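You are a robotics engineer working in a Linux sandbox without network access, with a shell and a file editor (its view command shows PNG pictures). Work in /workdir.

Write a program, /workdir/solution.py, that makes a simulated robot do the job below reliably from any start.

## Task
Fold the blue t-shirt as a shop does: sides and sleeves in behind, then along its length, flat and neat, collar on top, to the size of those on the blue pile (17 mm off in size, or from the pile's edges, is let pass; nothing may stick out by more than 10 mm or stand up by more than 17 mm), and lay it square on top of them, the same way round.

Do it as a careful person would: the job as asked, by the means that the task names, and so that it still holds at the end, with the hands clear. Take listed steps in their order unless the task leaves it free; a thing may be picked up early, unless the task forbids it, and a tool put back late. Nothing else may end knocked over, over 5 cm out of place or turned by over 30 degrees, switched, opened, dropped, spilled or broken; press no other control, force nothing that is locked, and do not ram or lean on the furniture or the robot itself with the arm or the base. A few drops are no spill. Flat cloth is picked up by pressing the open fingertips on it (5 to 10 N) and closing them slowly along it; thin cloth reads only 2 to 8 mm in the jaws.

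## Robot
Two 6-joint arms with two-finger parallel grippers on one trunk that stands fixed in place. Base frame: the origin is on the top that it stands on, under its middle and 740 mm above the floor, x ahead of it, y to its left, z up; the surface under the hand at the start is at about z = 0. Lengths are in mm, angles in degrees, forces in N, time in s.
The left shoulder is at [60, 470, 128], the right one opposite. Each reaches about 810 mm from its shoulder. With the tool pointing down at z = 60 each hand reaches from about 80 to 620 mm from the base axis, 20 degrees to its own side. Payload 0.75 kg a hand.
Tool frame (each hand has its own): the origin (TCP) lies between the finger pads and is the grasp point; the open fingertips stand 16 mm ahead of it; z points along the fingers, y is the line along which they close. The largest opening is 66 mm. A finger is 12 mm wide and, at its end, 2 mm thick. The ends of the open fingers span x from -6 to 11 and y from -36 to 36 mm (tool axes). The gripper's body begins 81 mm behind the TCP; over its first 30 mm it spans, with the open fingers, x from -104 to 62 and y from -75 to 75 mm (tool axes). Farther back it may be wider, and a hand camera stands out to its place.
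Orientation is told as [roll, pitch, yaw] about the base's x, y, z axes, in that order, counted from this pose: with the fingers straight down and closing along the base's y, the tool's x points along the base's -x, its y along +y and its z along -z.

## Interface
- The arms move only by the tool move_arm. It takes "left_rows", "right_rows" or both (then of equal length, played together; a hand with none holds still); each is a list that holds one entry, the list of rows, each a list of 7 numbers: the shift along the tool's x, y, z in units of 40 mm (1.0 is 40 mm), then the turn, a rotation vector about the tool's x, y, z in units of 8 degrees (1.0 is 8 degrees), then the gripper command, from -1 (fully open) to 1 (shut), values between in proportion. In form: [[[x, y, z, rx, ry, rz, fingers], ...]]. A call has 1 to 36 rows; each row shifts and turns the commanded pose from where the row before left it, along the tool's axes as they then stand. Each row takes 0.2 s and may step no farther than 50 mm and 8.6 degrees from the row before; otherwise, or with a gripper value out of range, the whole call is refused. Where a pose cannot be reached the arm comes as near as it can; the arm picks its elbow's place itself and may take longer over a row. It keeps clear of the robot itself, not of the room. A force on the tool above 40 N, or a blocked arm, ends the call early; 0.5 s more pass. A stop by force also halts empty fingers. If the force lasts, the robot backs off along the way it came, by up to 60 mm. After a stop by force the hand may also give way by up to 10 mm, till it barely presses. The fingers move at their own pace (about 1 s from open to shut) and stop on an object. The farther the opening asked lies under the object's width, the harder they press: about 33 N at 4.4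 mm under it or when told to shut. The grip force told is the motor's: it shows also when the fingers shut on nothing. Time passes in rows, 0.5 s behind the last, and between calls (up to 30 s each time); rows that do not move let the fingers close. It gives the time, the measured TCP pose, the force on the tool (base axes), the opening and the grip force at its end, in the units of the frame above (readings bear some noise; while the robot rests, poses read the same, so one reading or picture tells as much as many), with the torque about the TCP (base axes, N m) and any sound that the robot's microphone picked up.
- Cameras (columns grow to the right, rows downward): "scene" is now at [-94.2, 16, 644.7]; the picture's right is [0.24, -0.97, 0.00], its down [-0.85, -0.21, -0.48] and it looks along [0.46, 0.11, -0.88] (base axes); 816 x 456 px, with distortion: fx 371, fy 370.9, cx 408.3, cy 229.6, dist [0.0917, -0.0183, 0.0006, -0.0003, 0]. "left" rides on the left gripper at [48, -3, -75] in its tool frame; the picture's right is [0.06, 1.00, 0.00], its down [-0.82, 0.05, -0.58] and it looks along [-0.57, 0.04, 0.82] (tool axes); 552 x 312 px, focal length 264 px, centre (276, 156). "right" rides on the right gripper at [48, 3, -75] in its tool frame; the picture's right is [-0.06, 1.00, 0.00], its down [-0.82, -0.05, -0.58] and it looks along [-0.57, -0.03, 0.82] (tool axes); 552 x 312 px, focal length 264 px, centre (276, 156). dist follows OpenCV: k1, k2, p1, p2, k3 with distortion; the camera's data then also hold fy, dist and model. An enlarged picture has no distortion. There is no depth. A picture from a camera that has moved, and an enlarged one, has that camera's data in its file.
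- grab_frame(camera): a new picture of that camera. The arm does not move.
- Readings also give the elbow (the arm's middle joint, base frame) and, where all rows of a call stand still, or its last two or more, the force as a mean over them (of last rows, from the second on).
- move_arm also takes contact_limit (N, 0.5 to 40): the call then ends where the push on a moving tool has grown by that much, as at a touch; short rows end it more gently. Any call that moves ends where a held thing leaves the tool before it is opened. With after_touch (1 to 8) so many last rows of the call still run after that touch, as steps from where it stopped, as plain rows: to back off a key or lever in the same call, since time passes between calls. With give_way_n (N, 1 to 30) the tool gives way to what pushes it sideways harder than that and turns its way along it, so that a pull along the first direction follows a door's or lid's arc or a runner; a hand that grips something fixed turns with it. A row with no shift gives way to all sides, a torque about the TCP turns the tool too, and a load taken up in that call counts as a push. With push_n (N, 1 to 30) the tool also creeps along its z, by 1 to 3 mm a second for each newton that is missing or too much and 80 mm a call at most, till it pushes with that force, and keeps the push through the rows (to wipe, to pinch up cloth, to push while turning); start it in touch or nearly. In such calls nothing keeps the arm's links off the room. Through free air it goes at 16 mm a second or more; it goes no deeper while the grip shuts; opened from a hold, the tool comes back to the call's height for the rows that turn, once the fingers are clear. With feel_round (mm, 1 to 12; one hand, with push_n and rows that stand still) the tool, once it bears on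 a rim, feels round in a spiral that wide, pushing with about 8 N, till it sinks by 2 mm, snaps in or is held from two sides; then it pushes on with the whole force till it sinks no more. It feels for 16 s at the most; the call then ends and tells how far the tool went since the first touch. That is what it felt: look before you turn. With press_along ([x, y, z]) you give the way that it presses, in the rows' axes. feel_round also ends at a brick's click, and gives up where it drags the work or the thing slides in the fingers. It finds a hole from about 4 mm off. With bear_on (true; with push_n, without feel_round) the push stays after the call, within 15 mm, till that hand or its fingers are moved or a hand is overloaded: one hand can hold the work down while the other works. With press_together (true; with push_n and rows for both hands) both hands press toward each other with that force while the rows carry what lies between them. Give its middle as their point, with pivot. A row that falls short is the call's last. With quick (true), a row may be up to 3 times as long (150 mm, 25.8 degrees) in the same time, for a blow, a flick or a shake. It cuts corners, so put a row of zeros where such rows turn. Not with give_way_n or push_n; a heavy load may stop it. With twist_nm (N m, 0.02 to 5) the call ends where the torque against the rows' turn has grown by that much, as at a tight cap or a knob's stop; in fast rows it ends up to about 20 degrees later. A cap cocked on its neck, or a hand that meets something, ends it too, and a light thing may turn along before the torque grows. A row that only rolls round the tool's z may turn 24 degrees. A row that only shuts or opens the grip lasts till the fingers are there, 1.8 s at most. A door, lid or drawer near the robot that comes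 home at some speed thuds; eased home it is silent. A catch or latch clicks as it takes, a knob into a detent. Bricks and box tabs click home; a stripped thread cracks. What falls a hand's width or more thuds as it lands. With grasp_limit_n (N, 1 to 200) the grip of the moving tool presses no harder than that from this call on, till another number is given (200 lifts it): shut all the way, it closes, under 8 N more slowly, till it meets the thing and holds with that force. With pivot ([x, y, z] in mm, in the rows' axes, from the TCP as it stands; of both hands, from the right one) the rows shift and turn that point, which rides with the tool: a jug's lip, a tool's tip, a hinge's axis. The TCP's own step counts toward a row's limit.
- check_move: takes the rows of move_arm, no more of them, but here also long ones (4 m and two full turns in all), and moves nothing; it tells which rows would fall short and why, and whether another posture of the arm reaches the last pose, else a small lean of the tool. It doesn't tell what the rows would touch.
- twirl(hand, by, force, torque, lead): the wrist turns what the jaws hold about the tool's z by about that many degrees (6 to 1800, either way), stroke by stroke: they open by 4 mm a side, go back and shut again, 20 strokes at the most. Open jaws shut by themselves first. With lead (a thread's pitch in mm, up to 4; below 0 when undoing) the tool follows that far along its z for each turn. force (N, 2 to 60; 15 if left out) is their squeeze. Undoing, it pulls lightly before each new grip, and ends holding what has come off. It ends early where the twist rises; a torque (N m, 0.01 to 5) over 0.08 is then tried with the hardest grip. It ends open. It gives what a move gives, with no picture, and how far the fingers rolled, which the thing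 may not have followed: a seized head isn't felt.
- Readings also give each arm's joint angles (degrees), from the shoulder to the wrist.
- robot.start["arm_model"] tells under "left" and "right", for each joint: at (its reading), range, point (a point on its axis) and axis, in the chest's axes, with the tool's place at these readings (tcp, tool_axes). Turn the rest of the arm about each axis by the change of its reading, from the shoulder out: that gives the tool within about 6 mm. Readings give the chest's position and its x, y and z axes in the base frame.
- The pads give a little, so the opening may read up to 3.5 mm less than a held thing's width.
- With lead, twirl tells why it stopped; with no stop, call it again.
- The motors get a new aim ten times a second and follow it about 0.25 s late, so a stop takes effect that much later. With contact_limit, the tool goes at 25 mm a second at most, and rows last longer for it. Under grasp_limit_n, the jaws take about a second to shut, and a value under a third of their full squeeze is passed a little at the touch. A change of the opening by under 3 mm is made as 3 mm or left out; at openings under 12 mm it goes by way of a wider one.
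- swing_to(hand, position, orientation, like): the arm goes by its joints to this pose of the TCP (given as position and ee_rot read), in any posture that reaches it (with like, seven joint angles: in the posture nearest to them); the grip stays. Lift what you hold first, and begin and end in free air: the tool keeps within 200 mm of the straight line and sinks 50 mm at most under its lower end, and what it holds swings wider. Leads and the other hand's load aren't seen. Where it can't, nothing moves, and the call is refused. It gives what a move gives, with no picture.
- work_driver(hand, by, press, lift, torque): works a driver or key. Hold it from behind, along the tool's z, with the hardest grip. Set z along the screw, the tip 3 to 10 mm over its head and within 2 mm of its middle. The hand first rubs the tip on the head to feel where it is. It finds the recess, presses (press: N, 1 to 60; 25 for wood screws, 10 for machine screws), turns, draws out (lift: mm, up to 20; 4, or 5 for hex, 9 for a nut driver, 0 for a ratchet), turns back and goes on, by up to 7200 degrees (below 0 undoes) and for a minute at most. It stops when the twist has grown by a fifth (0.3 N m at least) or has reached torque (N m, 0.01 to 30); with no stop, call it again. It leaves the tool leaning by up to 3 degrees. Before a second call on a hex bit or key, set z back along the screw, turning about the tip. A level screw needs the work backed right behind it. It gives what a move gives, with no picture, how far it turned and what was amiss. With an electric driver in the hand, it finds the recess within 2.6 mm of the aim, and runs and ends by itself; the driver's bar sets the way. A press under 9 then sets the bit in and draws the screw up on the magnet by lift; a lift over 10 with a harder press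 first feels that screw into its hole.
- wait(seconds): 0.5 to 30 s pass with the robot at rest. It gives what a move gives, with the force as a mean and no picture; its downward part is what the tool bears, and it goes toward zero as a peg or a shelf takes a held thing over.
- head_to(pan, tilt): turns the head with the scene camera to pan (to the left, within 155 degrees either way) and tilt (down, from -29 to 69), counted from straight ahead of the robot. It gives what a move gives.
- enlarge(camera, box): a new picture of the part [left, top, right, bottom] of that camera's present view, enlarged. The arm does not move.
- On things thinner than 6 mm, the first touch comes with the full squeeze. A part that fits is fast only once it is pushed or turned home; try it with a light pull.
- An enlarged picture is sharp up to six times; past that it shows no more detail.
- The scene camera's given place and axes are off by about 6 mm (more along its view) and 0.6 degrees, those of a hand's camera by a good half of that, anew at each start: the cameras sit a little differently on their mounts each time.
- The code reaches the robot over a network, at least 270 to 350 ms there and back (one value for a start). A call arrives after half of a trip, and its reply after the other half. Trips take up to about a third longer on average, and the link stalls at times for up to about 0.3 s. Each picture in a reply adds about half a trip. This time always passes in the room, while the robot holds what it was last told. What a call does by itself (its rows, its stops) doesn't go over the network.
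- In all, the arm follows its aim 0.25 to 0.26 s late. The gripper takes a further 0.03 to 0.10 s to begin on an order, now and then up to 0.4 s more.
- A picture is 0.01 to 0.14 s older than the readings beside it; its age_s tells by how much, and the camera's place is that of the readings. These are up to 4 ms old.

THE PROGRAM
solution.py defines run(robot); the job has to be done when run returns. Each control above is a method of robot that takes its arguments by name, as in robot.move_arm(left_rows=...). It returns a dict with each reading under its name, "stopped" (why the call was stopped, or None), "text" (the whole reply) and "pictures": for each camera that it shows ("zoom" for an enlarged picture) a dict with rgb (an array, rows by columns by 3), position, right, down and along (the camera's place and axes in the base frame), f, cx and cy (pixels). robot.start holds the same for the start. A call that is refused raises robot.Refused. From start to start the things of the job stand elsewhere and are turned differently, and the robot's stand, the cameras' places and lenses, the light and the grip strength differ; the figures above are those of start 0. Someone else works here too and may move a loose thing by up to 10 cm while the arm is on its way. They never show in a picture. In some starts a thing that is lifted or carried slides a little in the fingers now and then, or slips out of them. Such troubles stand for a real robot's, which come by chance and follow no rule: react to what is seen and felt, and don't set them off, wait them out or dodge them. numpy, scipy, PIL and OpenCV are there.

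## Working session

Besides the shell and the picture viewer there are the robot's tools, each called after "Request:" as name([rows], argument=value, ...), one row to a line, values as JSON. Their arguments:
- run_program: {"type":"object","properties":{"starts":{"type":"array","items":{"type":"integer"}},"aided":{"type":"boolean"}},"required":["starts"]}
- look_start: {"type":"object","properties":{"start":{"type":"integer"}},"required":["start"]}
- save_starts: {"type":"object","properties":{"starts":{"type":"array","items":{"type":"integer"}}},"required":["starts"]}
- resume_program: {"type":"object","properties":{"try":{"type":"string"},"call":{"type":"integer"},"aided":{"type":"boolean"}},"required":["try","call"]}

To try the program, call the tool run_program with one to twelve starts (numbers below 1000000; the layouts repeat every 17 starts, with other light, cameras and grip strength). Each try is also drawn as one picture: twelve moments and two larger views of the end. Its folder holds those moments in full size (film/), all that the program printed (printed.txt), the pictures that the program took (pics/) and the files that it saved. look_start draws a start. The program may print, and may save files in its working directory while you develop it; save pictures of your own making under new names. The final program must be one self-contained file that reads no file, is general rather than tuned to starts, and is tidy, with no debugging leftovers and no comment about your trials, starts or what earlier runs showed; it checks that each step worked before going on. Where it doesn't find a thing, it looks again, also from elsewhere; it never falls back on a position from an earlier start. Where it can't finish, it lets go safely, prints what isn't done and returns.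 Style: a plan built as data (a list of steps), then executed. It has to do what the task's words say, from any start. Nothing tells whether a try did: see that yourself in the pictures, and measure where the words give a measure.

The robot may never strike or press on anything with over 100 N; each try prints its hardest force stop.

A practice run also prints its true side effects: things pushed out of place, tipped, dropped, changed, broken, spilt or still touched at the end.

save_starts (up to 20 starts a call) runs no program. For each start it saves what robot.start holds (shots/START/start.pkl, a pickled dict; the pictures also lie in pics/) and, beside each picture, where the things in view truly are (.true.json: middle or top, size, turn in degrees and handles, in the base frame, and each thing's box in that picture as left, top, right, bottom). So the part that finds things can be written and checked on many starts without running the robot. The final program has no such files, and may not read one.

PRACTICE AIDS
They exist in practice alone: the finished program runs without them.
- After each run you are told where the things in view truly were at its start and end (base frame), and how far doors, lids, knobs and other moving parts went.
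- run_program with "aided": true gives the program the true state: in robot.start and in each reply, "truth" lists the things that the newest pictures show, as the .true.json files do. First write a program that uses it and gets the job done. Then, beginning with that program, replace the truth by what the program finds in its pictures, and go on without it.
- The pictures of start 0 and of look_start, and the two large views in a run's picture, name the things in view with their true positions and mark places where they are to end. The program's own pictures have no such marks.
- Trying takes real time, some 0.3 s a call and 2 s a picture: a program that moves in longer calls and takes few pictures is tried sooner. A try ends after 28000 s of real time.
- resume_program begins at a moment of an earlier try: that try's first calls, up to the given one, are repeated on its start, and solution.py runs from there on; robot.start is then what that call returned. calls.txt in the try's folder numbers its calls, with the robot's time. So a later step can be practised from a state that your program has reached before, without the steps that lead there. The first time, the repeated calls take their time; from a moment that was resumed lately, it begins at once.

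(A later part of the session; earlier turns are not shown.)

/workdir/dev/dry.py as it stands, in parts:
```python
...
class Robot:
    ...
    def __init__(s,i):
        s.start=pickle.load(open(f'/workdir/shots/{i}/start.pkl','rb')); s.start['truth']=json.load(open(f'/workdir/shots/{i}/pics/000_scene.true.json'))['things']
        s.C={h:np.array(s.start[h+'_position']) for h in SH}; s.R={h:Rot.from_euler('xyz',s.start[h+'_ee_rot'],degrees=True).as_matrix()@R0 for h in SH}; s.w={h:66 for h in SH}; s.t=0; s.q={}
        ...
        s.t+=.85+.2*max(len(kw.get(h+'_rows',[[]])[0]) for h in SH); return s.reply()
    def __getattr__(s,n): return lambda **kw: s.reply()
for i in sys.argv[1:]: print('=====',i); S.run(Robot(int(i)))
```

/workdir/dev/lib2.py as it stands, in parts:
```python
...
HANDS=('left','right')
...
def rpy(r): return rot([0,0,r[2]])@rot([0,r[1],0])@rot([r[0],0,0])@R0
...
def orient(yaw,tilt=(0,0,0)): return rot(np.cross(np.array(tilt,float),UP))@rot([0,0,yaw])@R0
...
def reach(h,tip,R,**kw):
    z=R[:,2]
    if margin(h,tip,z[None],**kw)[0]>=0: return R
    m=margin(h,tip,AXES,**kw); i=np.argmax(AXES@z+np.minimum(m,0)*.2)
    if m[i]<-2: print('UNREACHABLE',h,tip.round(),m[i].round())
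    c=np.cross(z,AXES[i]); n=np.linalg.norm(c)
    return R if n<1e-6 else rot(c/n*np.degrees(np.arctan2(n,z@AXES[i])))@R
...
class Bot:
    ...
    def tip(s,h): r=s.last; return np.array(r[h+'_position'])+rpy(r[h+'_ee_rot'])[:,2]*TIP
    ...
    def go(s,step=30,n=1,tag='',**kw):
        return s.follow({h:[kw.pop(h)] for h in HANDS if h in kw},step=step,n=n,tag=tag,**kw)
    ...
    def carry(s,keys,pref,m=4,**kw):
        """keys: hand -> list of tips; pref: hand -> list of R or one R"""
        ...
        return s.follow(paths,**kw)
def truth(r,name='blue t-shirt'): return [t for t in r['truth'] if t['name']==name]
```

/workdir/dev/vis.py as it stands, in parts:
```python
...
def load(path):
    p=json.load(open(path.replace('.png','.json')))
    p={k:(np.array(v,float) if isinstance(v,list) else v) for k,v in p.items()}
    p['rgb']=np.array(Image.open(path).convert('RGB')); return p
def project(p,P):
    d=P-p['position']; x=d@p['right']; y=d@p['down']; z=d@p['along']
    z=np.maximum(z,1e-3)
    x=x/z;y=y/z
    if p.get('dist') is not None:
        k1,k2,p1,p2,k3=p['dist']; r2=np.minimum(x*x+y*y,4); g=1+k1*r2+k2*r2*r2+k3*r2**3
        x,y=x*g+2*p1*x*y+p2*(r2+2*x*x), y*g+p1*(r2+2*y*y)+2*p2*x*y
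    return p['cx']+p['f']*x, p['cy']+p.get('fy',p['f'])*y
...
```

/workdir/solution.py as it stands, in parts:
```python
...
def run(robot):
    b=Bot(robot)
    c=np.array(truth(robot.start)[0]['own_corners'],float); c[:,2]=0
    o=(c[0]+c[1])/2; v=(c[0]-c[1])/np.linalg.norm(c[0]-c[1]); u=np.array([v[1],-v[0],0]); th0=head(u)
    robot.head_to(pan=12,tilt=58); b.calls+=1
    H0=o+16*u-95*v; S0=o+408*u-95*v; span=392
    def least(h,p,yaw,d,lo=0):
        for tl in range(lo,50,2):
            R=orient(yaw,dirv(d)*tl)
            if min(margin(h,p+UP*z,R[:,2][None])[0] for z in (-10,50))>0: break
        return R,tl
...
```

View /tmp/t.png

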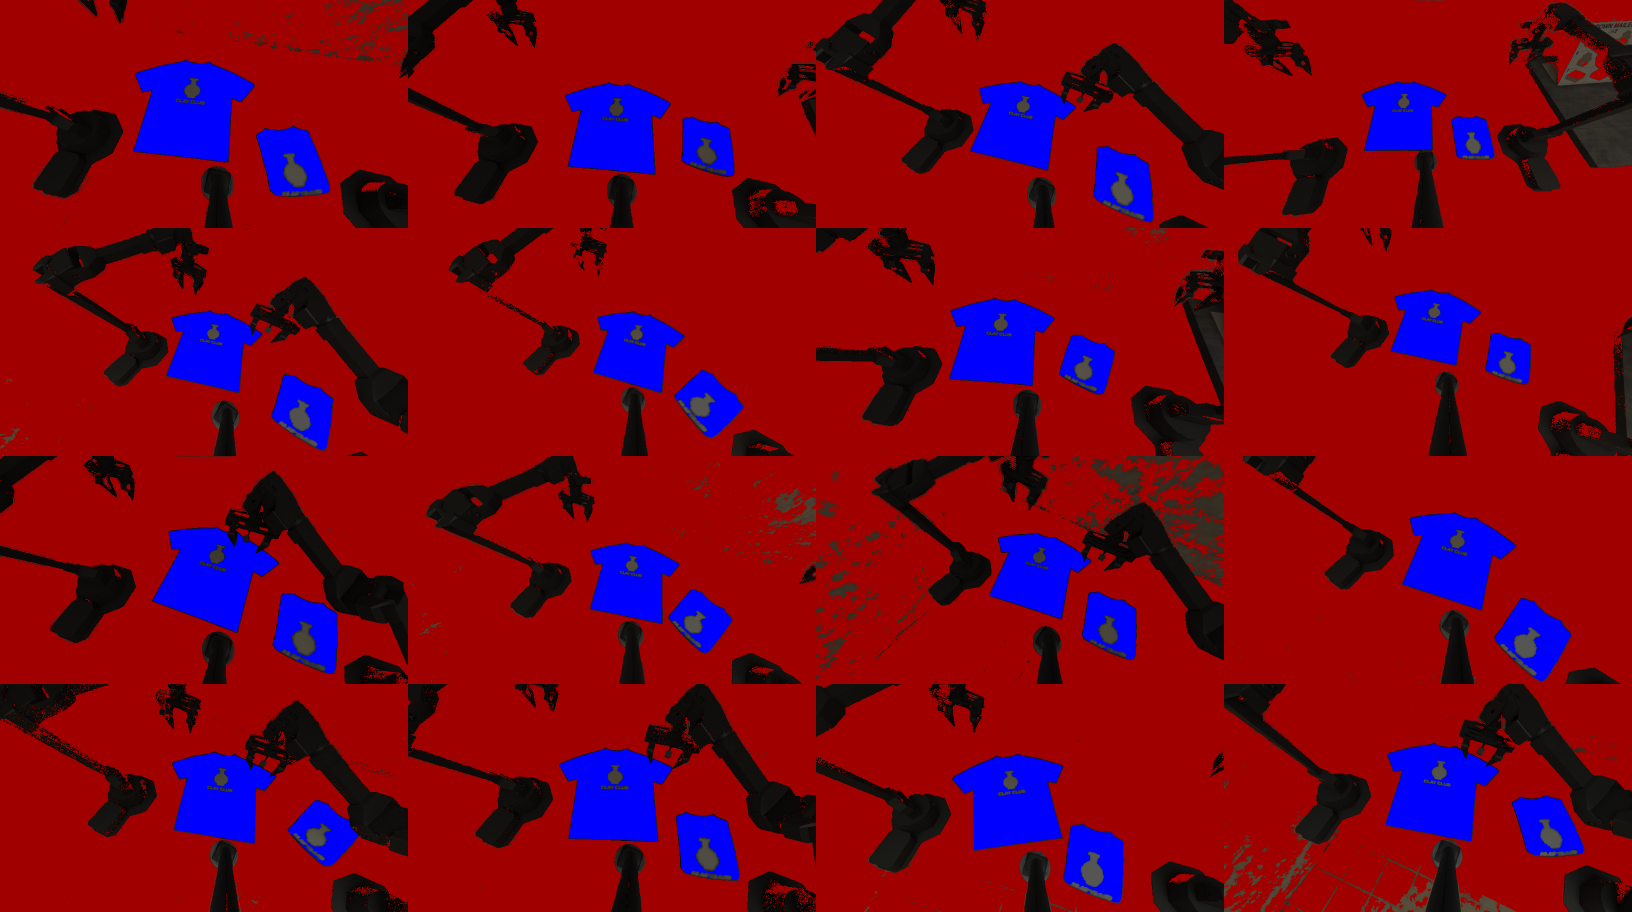

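```bash
cd /workdir; cat > dev/see.py <<'E'
import cv2
import numpy as np
from scipy.spatial import cKDTree

UP = np.array([0.0, 0.0, 1.0])
HALF_SHIRT = [(0, 166), (260, 166), (249, 204), (338, 257), (408, 141), (428, 95), (439, 69), (450, 55), (438, 28)]
SHIRT = np.array(HALF_SHIRT + [(435, 0)] + [(s, -t) for s, t in HALF_SHIRT[::-1]], float)


def heading(angle):
    return np.array([np.cos(np.radians(angle)), np.sin(np.radians(angle)), 0.0])


def bearing(vector):
    return float(np.degrees(np.arctan2(vector[1], vector[0])))


def wrap(angle):
    return (angle + 180) % 360 - 180


class Frame:
    """A place on the table: s runs toward the collar, t to its left."""

    def __init__(self, origin, yaw):
        self.origin = np.array([origin[0], origin[1], 0.0])
        self.yaw = float(wrap(yaw))
        self.along, self.across = heading(yaw), heading(yaw + 90)

    def at(self, s, t, z=0.0):
        return self.origin + s * self.along + t * self.across + z * UP

    def local(self, points):
        return (np.asarray(points)[..., :2] - self.origin[:2]) @ np.array([self.along[:2], self.across[:2]]).T

    def moved(self, s=0.0, t=0.0, turn=0.0):
        return Frame(self.at(s, t), self.yaw + turn)


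def project(picture, points):
    """Pixel columns and rows of points in the base frame."""
    ray = points - np.asarray(picture['position'], float)
    depth = np.maximum(ray @ np.asarray(picture['along'], float), 1e-3)
    x, y = (ray @ np.asarray(picture[axis], float) / depth for axis in ('right', 'down'))
    if picture.get('dist') is not None:
        k1, k2, p1, p2, k3 = picture['dist']
        r2 = np.minimum(x * x + y * y, 4.0)
        gain = 1 + r2 * (k1 + r2 * (k2 + r2 * k3))
        x, y = x * gain + 2 * p1 * x * y + p2 * (r2 + 2 * x * x), y * gain + p1 * (r2 + 2 * y * y) + 2 * p2 * x * y
    return picture['cx'] + picture['f'] * x, picture['cy'] + (picture.get('fy') or picture['f']) * y


class TopView:
    """A picture redrawn as seen from straight above a level plane; rows run along s, columns along t."""

    def __init__(self, picture, frame, span_s, span_t, z, cell):
        self.frame, self.cell = frame, cell
        self.s, self.t = np.arange(*span_s, cell), np.arange(*span_t, cell)
        grid = frame.at(self.s[:, None, None], self.t[None, :, None], z)
        cols, rows = (a.astype(np.float32) for a in project(picture, grid))
        height, width = picture['rgb'].shape[:2]
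        self.seen = (cols >= 0) & (cols <= width - 1) & (rows >= 0) & (rows <= height - 1)
        self.rgb = cv2.remap(np.ascontiguousarray(picture['rgb']), cols, rows, cv2.INTER_LINEAR)
        smooth = cv2.GaussianBlur(self.rgb.astype(np.float32), (0, 0), 0.8)
        red, green, blue = smooth[..., 0], smooth[..., 1], smooth[..., 2]
        self.tint = (blue - red) / (blue + red + 20)
        self.blue = self.seen & (self.tint > 0.08)
        self.wood = self.seen & (self.tint < -0.2) & (green < 0.75 * red)
        level = np.median(green[self.blue]) if self.blue.any() else 255
        self.print = self.seen & ~self.wood & (red > 1.25 * level) & (green > 0.85 * red)

    def points(self, rows, cols):
        return self.frame.at(self.s[0] + self.cell * rows[:, None], self.t[0] + self.cell * cols[:, None])[:, :2]

    def patches(self, least=12000):
        """The pieces of blue cloth, largest first."""
        near_blue = cv2.dilate(self.blue.astype(np.uint8), np.ones((int(24 / self.cell) | 1,) * 2, np.uint8)) > 0
        cloth = (self.blue | (self.print & near_blue)).astype(np.uint8)
        cloth = cv2.morphologyEx(cloth, cv2.MORPH_CLOSE, np.ones((3, 3), np.uint8))
        cloth = cv2.morphologyEx(cloth, cv2.MORPH_OPEN, np.ones((3, 3), np.uint8))
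        contours = cv2.findContours(cloth, cv2.RETR_EXTERNAL, cv2.CHAIN_APPROX_NONE)[0]
        found = [Patch(self, c) for c in contours if cv2.contourArea(c) * self.cell ** 2 > least]
        return sorted(found, key=lambda patch: -patch.area)


class Patch:
    def __init__(self, view, contour):
        mask = cv2.drawContours(np.zeros(view.seen.shape, np.uint8), [contour], -1, 1, -1) > 0
        cols, rows = contour[:, 0, 0], contour[:, 0, 1]
        self.view, self.mask = view, mask
        self.area = mask.sum() * view.cell ** 2
        self.body = view.points(*np.nonzero(mask))
        self.print = view.points(*np.nonzero(mask & view.print))
        self.centre = self.body.mean(0)
        self.edge = view.points(rows, cols)
        by_wood = cv2.dilate(view.wood.astype(np.uint8), np.ones((int(10 / view.cell) | 1,) * 2, np.uint8))
        self.free = by_wood[rows, cols] > 0


def fit_outline(points, outline, frame, rounds=12):
    """Moves frame till the points lie on the outline; gives it and each point's distance."""
    corners = np.vstack([outline, outline[:1]])
    dense, normals = [], []
    for a, b in zip(corners, corners[1:]):
        length = np.linalg.norm(b - a)
        share = (np.arange(int(length / 3) + 1)[:, None] + 0.5) / (int(length / 3) + 1)
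        dense.append(a + share * (b - a))
        normals.append(np.tile([a[1] - b[1], b[0] - a[0]], (len(share), 1)) / length)
    dense, normals = np.vstack(dense), np.vstack(normals)
    tree, middle = cKDTree(dense), dense.mean(0)
    for scale in np.geomspace(30, 4, rounds):
        local = frame.local(points)
        distance, nearest = tree.query(local)
        normal, arm = normals[nearest], local - middle
        miss = ((local - dense[nearest]) * normal).sum(1)
        weight = 1 / (1 + (distance / scale) ** 2)
        slope = np.c_[normal, normal[:, 1] * arm[:, 0] - normal[:, 0] * arm[:, 1]]
        ds, dt, turn = np.linalg.lstsq(slope * weight[:, None], miss * weight, rcond=None)[0]
        frame = frame.moved(middle[0] + ds, middle[1] + dt, np.degrees(turn)).moved(*-middle)
    return frame, tree.query(frame.local(points))[0]


def fit_shirt(patch):
    points = patch.edge[patch.free]
    tries = [fit_outline(points[::8], SHIRT, Frame(patch.centre, yaw).moved(-227), 6) for yaw in range(0, 360, 30)]
    best = min(tries, key=lambda fit: np.minimum(fit[1], 20).mean())[0]
    return fit_outline(points, SHIRT, best)
E
cat > /tmp/c.py <<'E'
import sys,time; sys.path.insert(0,'dev')
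from vis import load,json,Image
from see import *
ims=[]
for i in range(17):
    p=load(f'shots/{i}/pics/000_scene.png'); T=json.load(open(f'shots/{i}/pics/000_scene.true.json'))['things']
    t=[t for t in T if t['name']=='blue t-shirt'][0]; c=np.array(t['own_corners'],float)
    o=(c[0]+c[1])/2; v=(c[0]-c[1])/np.linalg.norm(c[0]-c[1]); u=np.array([v[1],-v[0],0]); F=Frame(o,bearing(u))
    t0=time.time(); V=TopView(p,Frame((0,0),0),(-150,680),(-520,600),3,2); ps=V.patches(); f,d=fit_shirt(ps[0])
    loc=f.local(ps[0].edge)
    print(i,'hem err',(f.at(16,-95)-F.at(16,-95))[:2].round(1),'sh err',(f.at(408,-95)-F.at(408,-95))[:2].round(1),'dyaw %.1f res %.1f %.1f'%(f.yaw-F.yaw,np.median(d),np.percentile(d,95)),'ext',loc.min(0).round(),loc.max(0).round(),[int(q.area) for q in ps],'print',f.local(ps[0].print).mean(0).round(1),f.local(ps[0].print).min(0).round(),'%.2fs'%(time.time()-t0))
    t=max([t for t in T if t['name']=='folded blue t-shirt'],key=lambda t:t['centre'][2]); P=Frame(t['centre'],t['yaw']+90)
    V=TopView(p,P,(-150,150),(-135,135),42,1); im=V.rgb.copy(); cv2.rectangle(im,(135-94,150-114),(135+94,150+114),(255,255,0)); im=np.ascontiguousarray(im[::-1,::-1]); cv2.putText(im,str(i),(2,14),0,.5,(255,255,255)); ims.append(im)
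print(t)
ims.append(ims[0]*0)
Image.fromarray(np.vstack([np.hstack(ims[i:i+6]) for i in range(0,18,6)])).save('/tmp/t.png')
E
python3 /tmp/c.py
```

```text
0 hem err [ 6. -0.] sh err [5.9 0.3] dyaw 0.1 res 1.2 5.6 ext [  -1. -258.] [448. 258.] [159664, 40976] print [277.5   0.3] [219. -59.] 0.12s
1 hem err [5.7 9.4] sh err [5.8 8.6] dyaw -0.1 res 1.4 3.0 ext [  -1. -254.] [441. 255.] [155440, 39040] print [ 2.736e+02 -1.000e-01] [216. -59.] 0.15s
2 hem err [-0.5 -1.7] sh err [-0.1 -3.7] dyaw -0.3 res 1.3 3.3 ext [  -1. -255.] [442. 254.] [154844, 39536] print [273.5  -0.4] [216. -59.] 0.05s
3 hem err [10.4 -7.3] sh err [10.7 -2.5] dyaw 0.7 res 1.3 7.8 ext [  -4. -249.] [435. 251.] [150864, 38380] print [270.3   2.9] [212. -54.] 0.04s
4 hem err [-1.3 11.7] sh err [-3.4 17.5] dyaw 0.9 res 1.0 1.7 ext [  -1. -258.] [449. 258.] [159212, 40636] print [278.1  -0. ] [220. -58.] 0.04s
5 hem err [ 0.3 -4.3] sh err [ 0.1 -3.6] dyaw 0.1 res 0.8 1.5 ext [  -1. -258.] [446. 257.] [158456, 41064] print [276.6   0.5] [219. -60.] 0.04s
6 hem err [0.8 5.6] sh err [0.5 8.3] dyaw 0.4 res 1.8 4.8 ext [  -1. -251.] [437. 252.] [152348, 38680] print [271.5   0.4] [214. -57.] 0.05s
7 hem err [-0.2 -5.1] sh err [ 0.9 -9.7] dyaw -0.7 res 1.5 6.8 ext [  -1. -252.] [432. 249.] [149712, 38936] print [269.   -1.2] [212. -60.] 0.04s
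8 hem err [-7.5 12. ] sh err [-7.5 10.7] dyaw -0.2 res 1.2 2.8 ext [  -0. -254.] [441. 255.] [151952, 39712] print [ 2.727e+02 -2.000e-01] [216. -59.] 0.05s
9 hem err [9.9 4. ] sh err [9.5 5.4] dyaw 0.2 res 1.3 2.4 ext [  -1. -256.] [446. 256.] [157368, 39928] print [276.7   0. ] [218. -59.] 0.04s
10 hem err [5.4 2.5] sh err [6.  0.6] dyaw -0.3 res 1.4 7.0 ext [  -1. -253.] [436. 250.] [151544, 38708] print [270.4  -1.4] [214. -59.] 0.05s
11 hem err [-3.2  4.4] sh err [-2.7  2.8] dyaw -0.3 res 1.8 7.6 ext [  -1. -251.] [436. 251.] [151516, 38436] print [270.8  -0.9] [214. -59.] 0.04s
12 hem err [-1.4 -2.2] sh err [-0.8 -4. ] dyaw -0.3 res 1.9 5.4 ext [  -2. -252.] [440. 253.] [152652, 38564] print [268.   2.] [  -2. -164.] 0.05s
13 hem err [-1.1  5.3] sh err [-1.7  7. ] dyaw 0.3 res 1.9 7.3 ext [  -1. -254.] [439. 255.] [153488, 39504] print [271.8   0.8] [215. -58.] 0.04s
14 hem err [-2.4  0.1] sh err [-4.3  4.1] dyaw 0.6 res 1.7 3.1 ext [  -1. -254.] [442. 255.] [155368, 40096] print [274.    0.3] [217. -58.] 0.05sTraceback (most recent call last):
  File "/tmp/c.py", line 12, in <module>
    t=max([t for t in T if t['name']=='folded blue t-shirt'],key=lambda t:t['centre'][2]); P=Frame(t['centre'],t['yaw']+90)
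ValueError: max() iterable argument is empty
```

View /tmp/t.png

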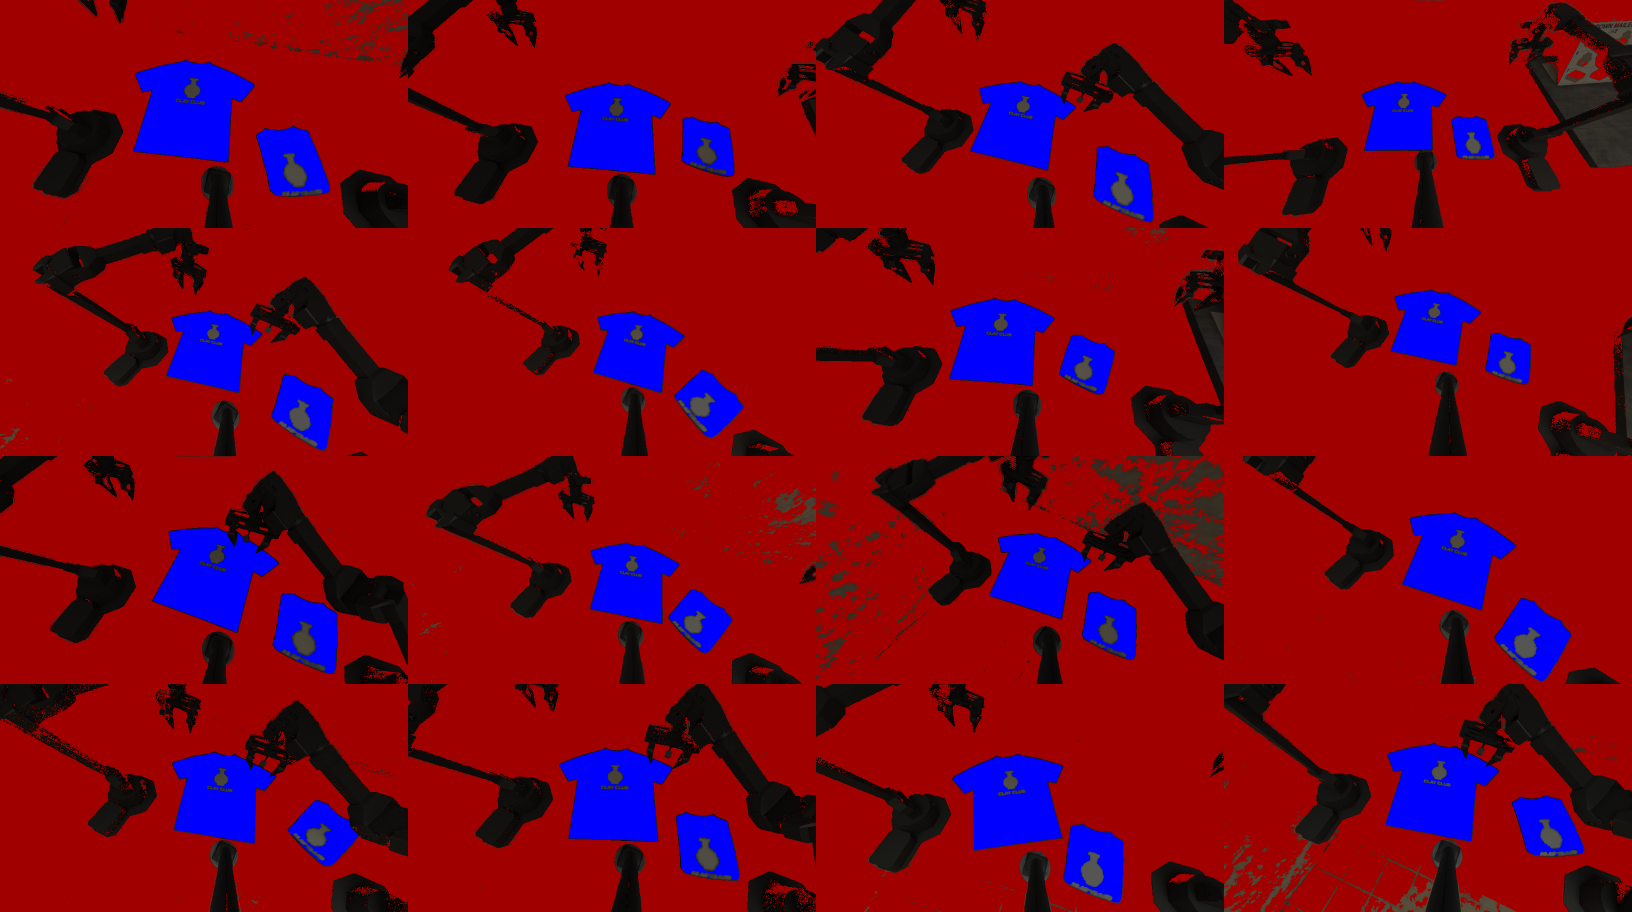

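```bash
cd /workdir; sed -i "s/    t=max(\[t for t in T if t\['name'\]=='folded blue t-shirt'\],key=lambda t:t\['centre'\]\[2\])/    t=max([t for t in T if t['name']=='folded blue t-shirt'] or [dict(centre=[110,-215,0],yaw=-90)],key=lambda t:t['centre'][2])/" /tmp/c.py; python3 /tmp/c.py | tail -3
```

```text
15 hem err [13.6  7.5] sh err [12.9 10.9] dyaw 0.5 res 1.4 2.9 ext [  -1. -256.] [446. 255.] [156956, 41284] print [274.8   0. ] [218. -58.] 0.05s
16 hem err [3.2 2.6] sh err [2.5 4.4] dyaw 0.3 res 1.1 3.1 ext [  -2. -259.] [450. 260.] [161100, 25544] print [2.778e+02 1.000e-01] [220. -60.] 0.05s
{'name': 'folded blue t-shirt', 'centre': [72.0, -223.0, 31.0], 'size': [189.0, 229.0, 21.0], 'yaw': -72.0, 'tilt': 0, 'foot_top_z': [21.0, 42.0], 'box': [561, 342, 704, 469]}
```

View /tmp/t.png

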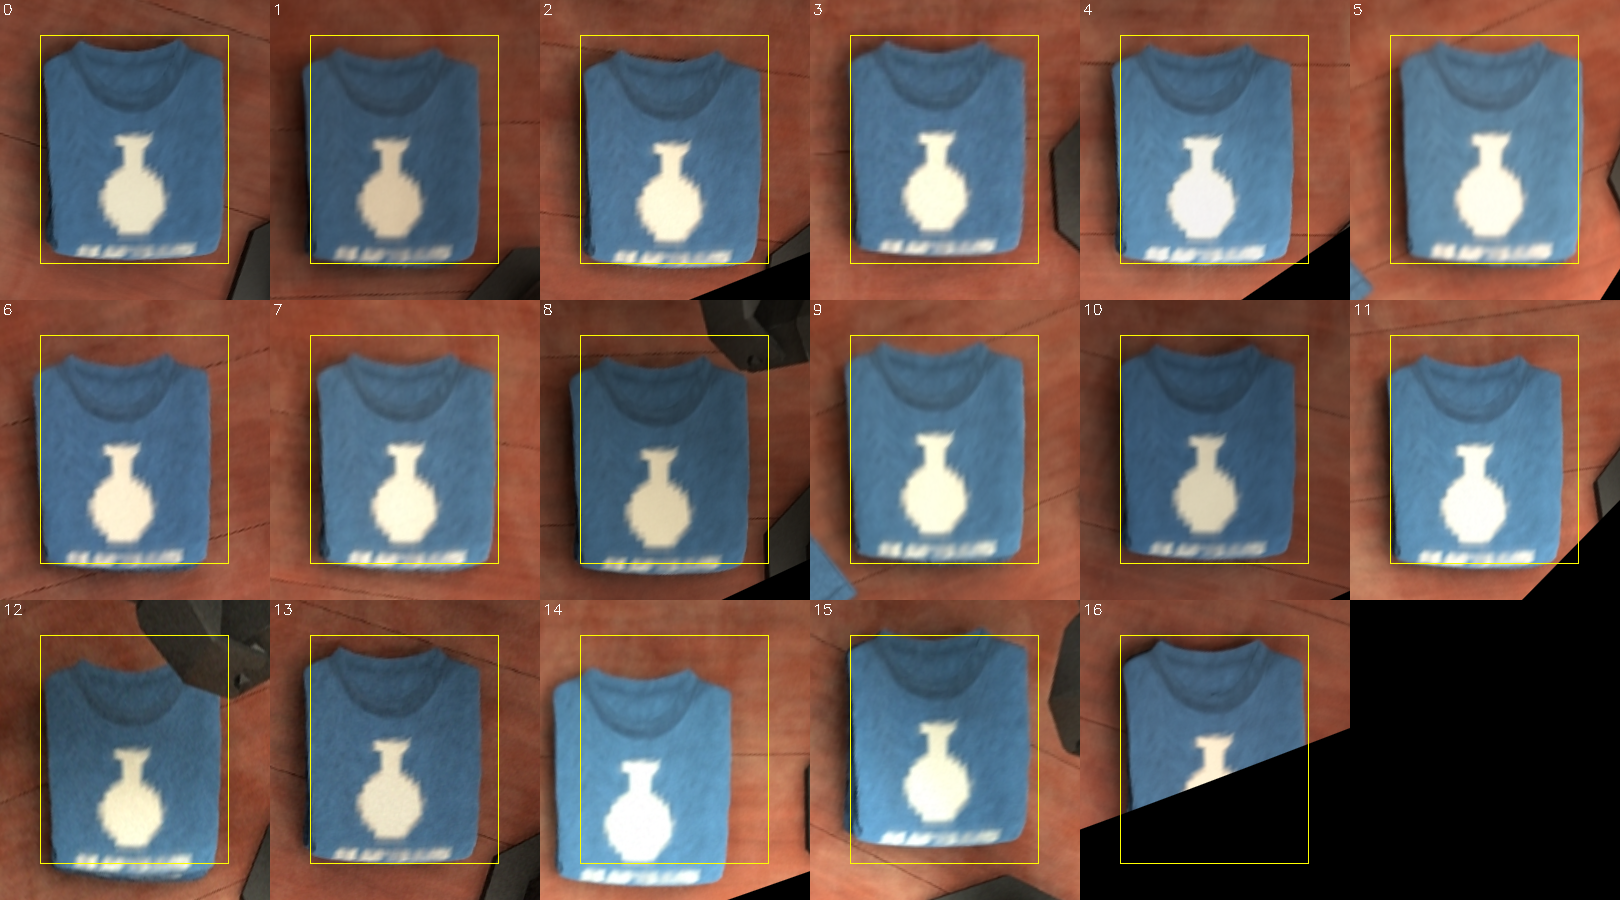

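```bash
cd /workdir; cp solution.py dev/exp3.py; cp dev/lib2.py solution.py; cat >> solution.py <<'E'
def run(robot):
    b=Bot(robot)
    robot.head_to(pan=0,tilt=64)
    b.go(tag='park',step=45,left=([330,430,200],orient(-90),0),right=([330,-430,200],orient(90),0))
    r=robot.grab_frame(camera='scene'); cam=r['pictures']['scene']; log=[dict(cam={k:v for k,v in cam.items() if k!='rgb'},truth=r.get('truth'))]
    print({k:v for k,v in cam.items() if k!='rgb'})
    def proj(P):
        d=P-np.array(cam['position']); z=d@np.array(cam['along']); x=d@np.array(cam['right'])/z; y=d@np.array(cam['down'])/z
        g=1+cam['dist'][0]*(x*x+y*y)+cam['dist'][1]*(x*x+y*y)**2
        return cam['cx']+cam['f']*x*g,cam['cy']+cam['f']*y*g
    for L,Q in [((530,260,50),(530,-40,50)),((360,200,50),(360,20,50)),((150,280,50),(150,60,50)),((270,-130,90),(270,-330,90)),((160,-110,90),(60,-300,90))]:
        L=np.array(L,float); Q=np.array(Q,float)
        RL=reach('left',L,orient(-90,(0,-30,0)),dmax=580); RQ=reach('right',Q,orient(90,(0,30,0)),dmax=580)
        b.carry({'left':[L+UP*30,L],'right':[Q+UP*30,Q]},{'left':[b.R['left'],RL,RL],'right':[b.R['right'],RQ,RQ]},step=45,tag='cal')
        for h in HANDS:
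            x,y=proj(b.tip(h)); r=robot.enlarge(camera='scene',box=[int(x-68),int(y-38),int(x+68),int(y+38)])
            log.append(dict(h=h,tip=b.tip(h),R=rpy(b.last[h+'_ee_rot']),w=b.last[h+'_gripper_width']))
    pickle.dump(log,open('log.pkl','wb'))
E
sed -i 's/def __getattr__(s,n): return lambda \*\*kw: s.reply()/def __getattr__(s,n): return lambda **kw: s.reply()/' dev/dry.py; cd /tmp; python3 /workdir/dev/dry.py 0 2 | grep -E "WARN|UNREACH|=====|Error|position" | cut -c1-600
```

```text
===== 0
{'position': array([-94.2,  16. , 644.7]), 'right': array([ 0.236 , -0.9717,  0.    ]), 'down': array([-0.8541, -0.2074, -0.477 ]), 'along': array([ 0.4635,  0.1126, -0.8789]), 'f': 371.0, 'cx': 408.3, 'cy': 229.6, 'fy': 370.9, 'dist': array([ 0.0917, -0.0183,  0.0006, -0.0003,  0.    ]), 'model': 'radial', 'age_s': 0.022}
===== 2
{'position': array([-95.1,  32.1, 649.4]), 'right': array([ 0.4438, -0.8961,  0.    ]), 'down': array([-0.7569, -0.3748, -0.5354]), 'along': array([ 0.4798,  0.2376, -0.8446]), 'f': 311.4, 'cx': 408.3, 'cy': 229.6, 'fy': 311.3, 'dist': array([ 0.0917, -0.0183,  0.0006, -0.0003,  0.    ]), 'model': 'radial', 'age_s': 0.083}
```

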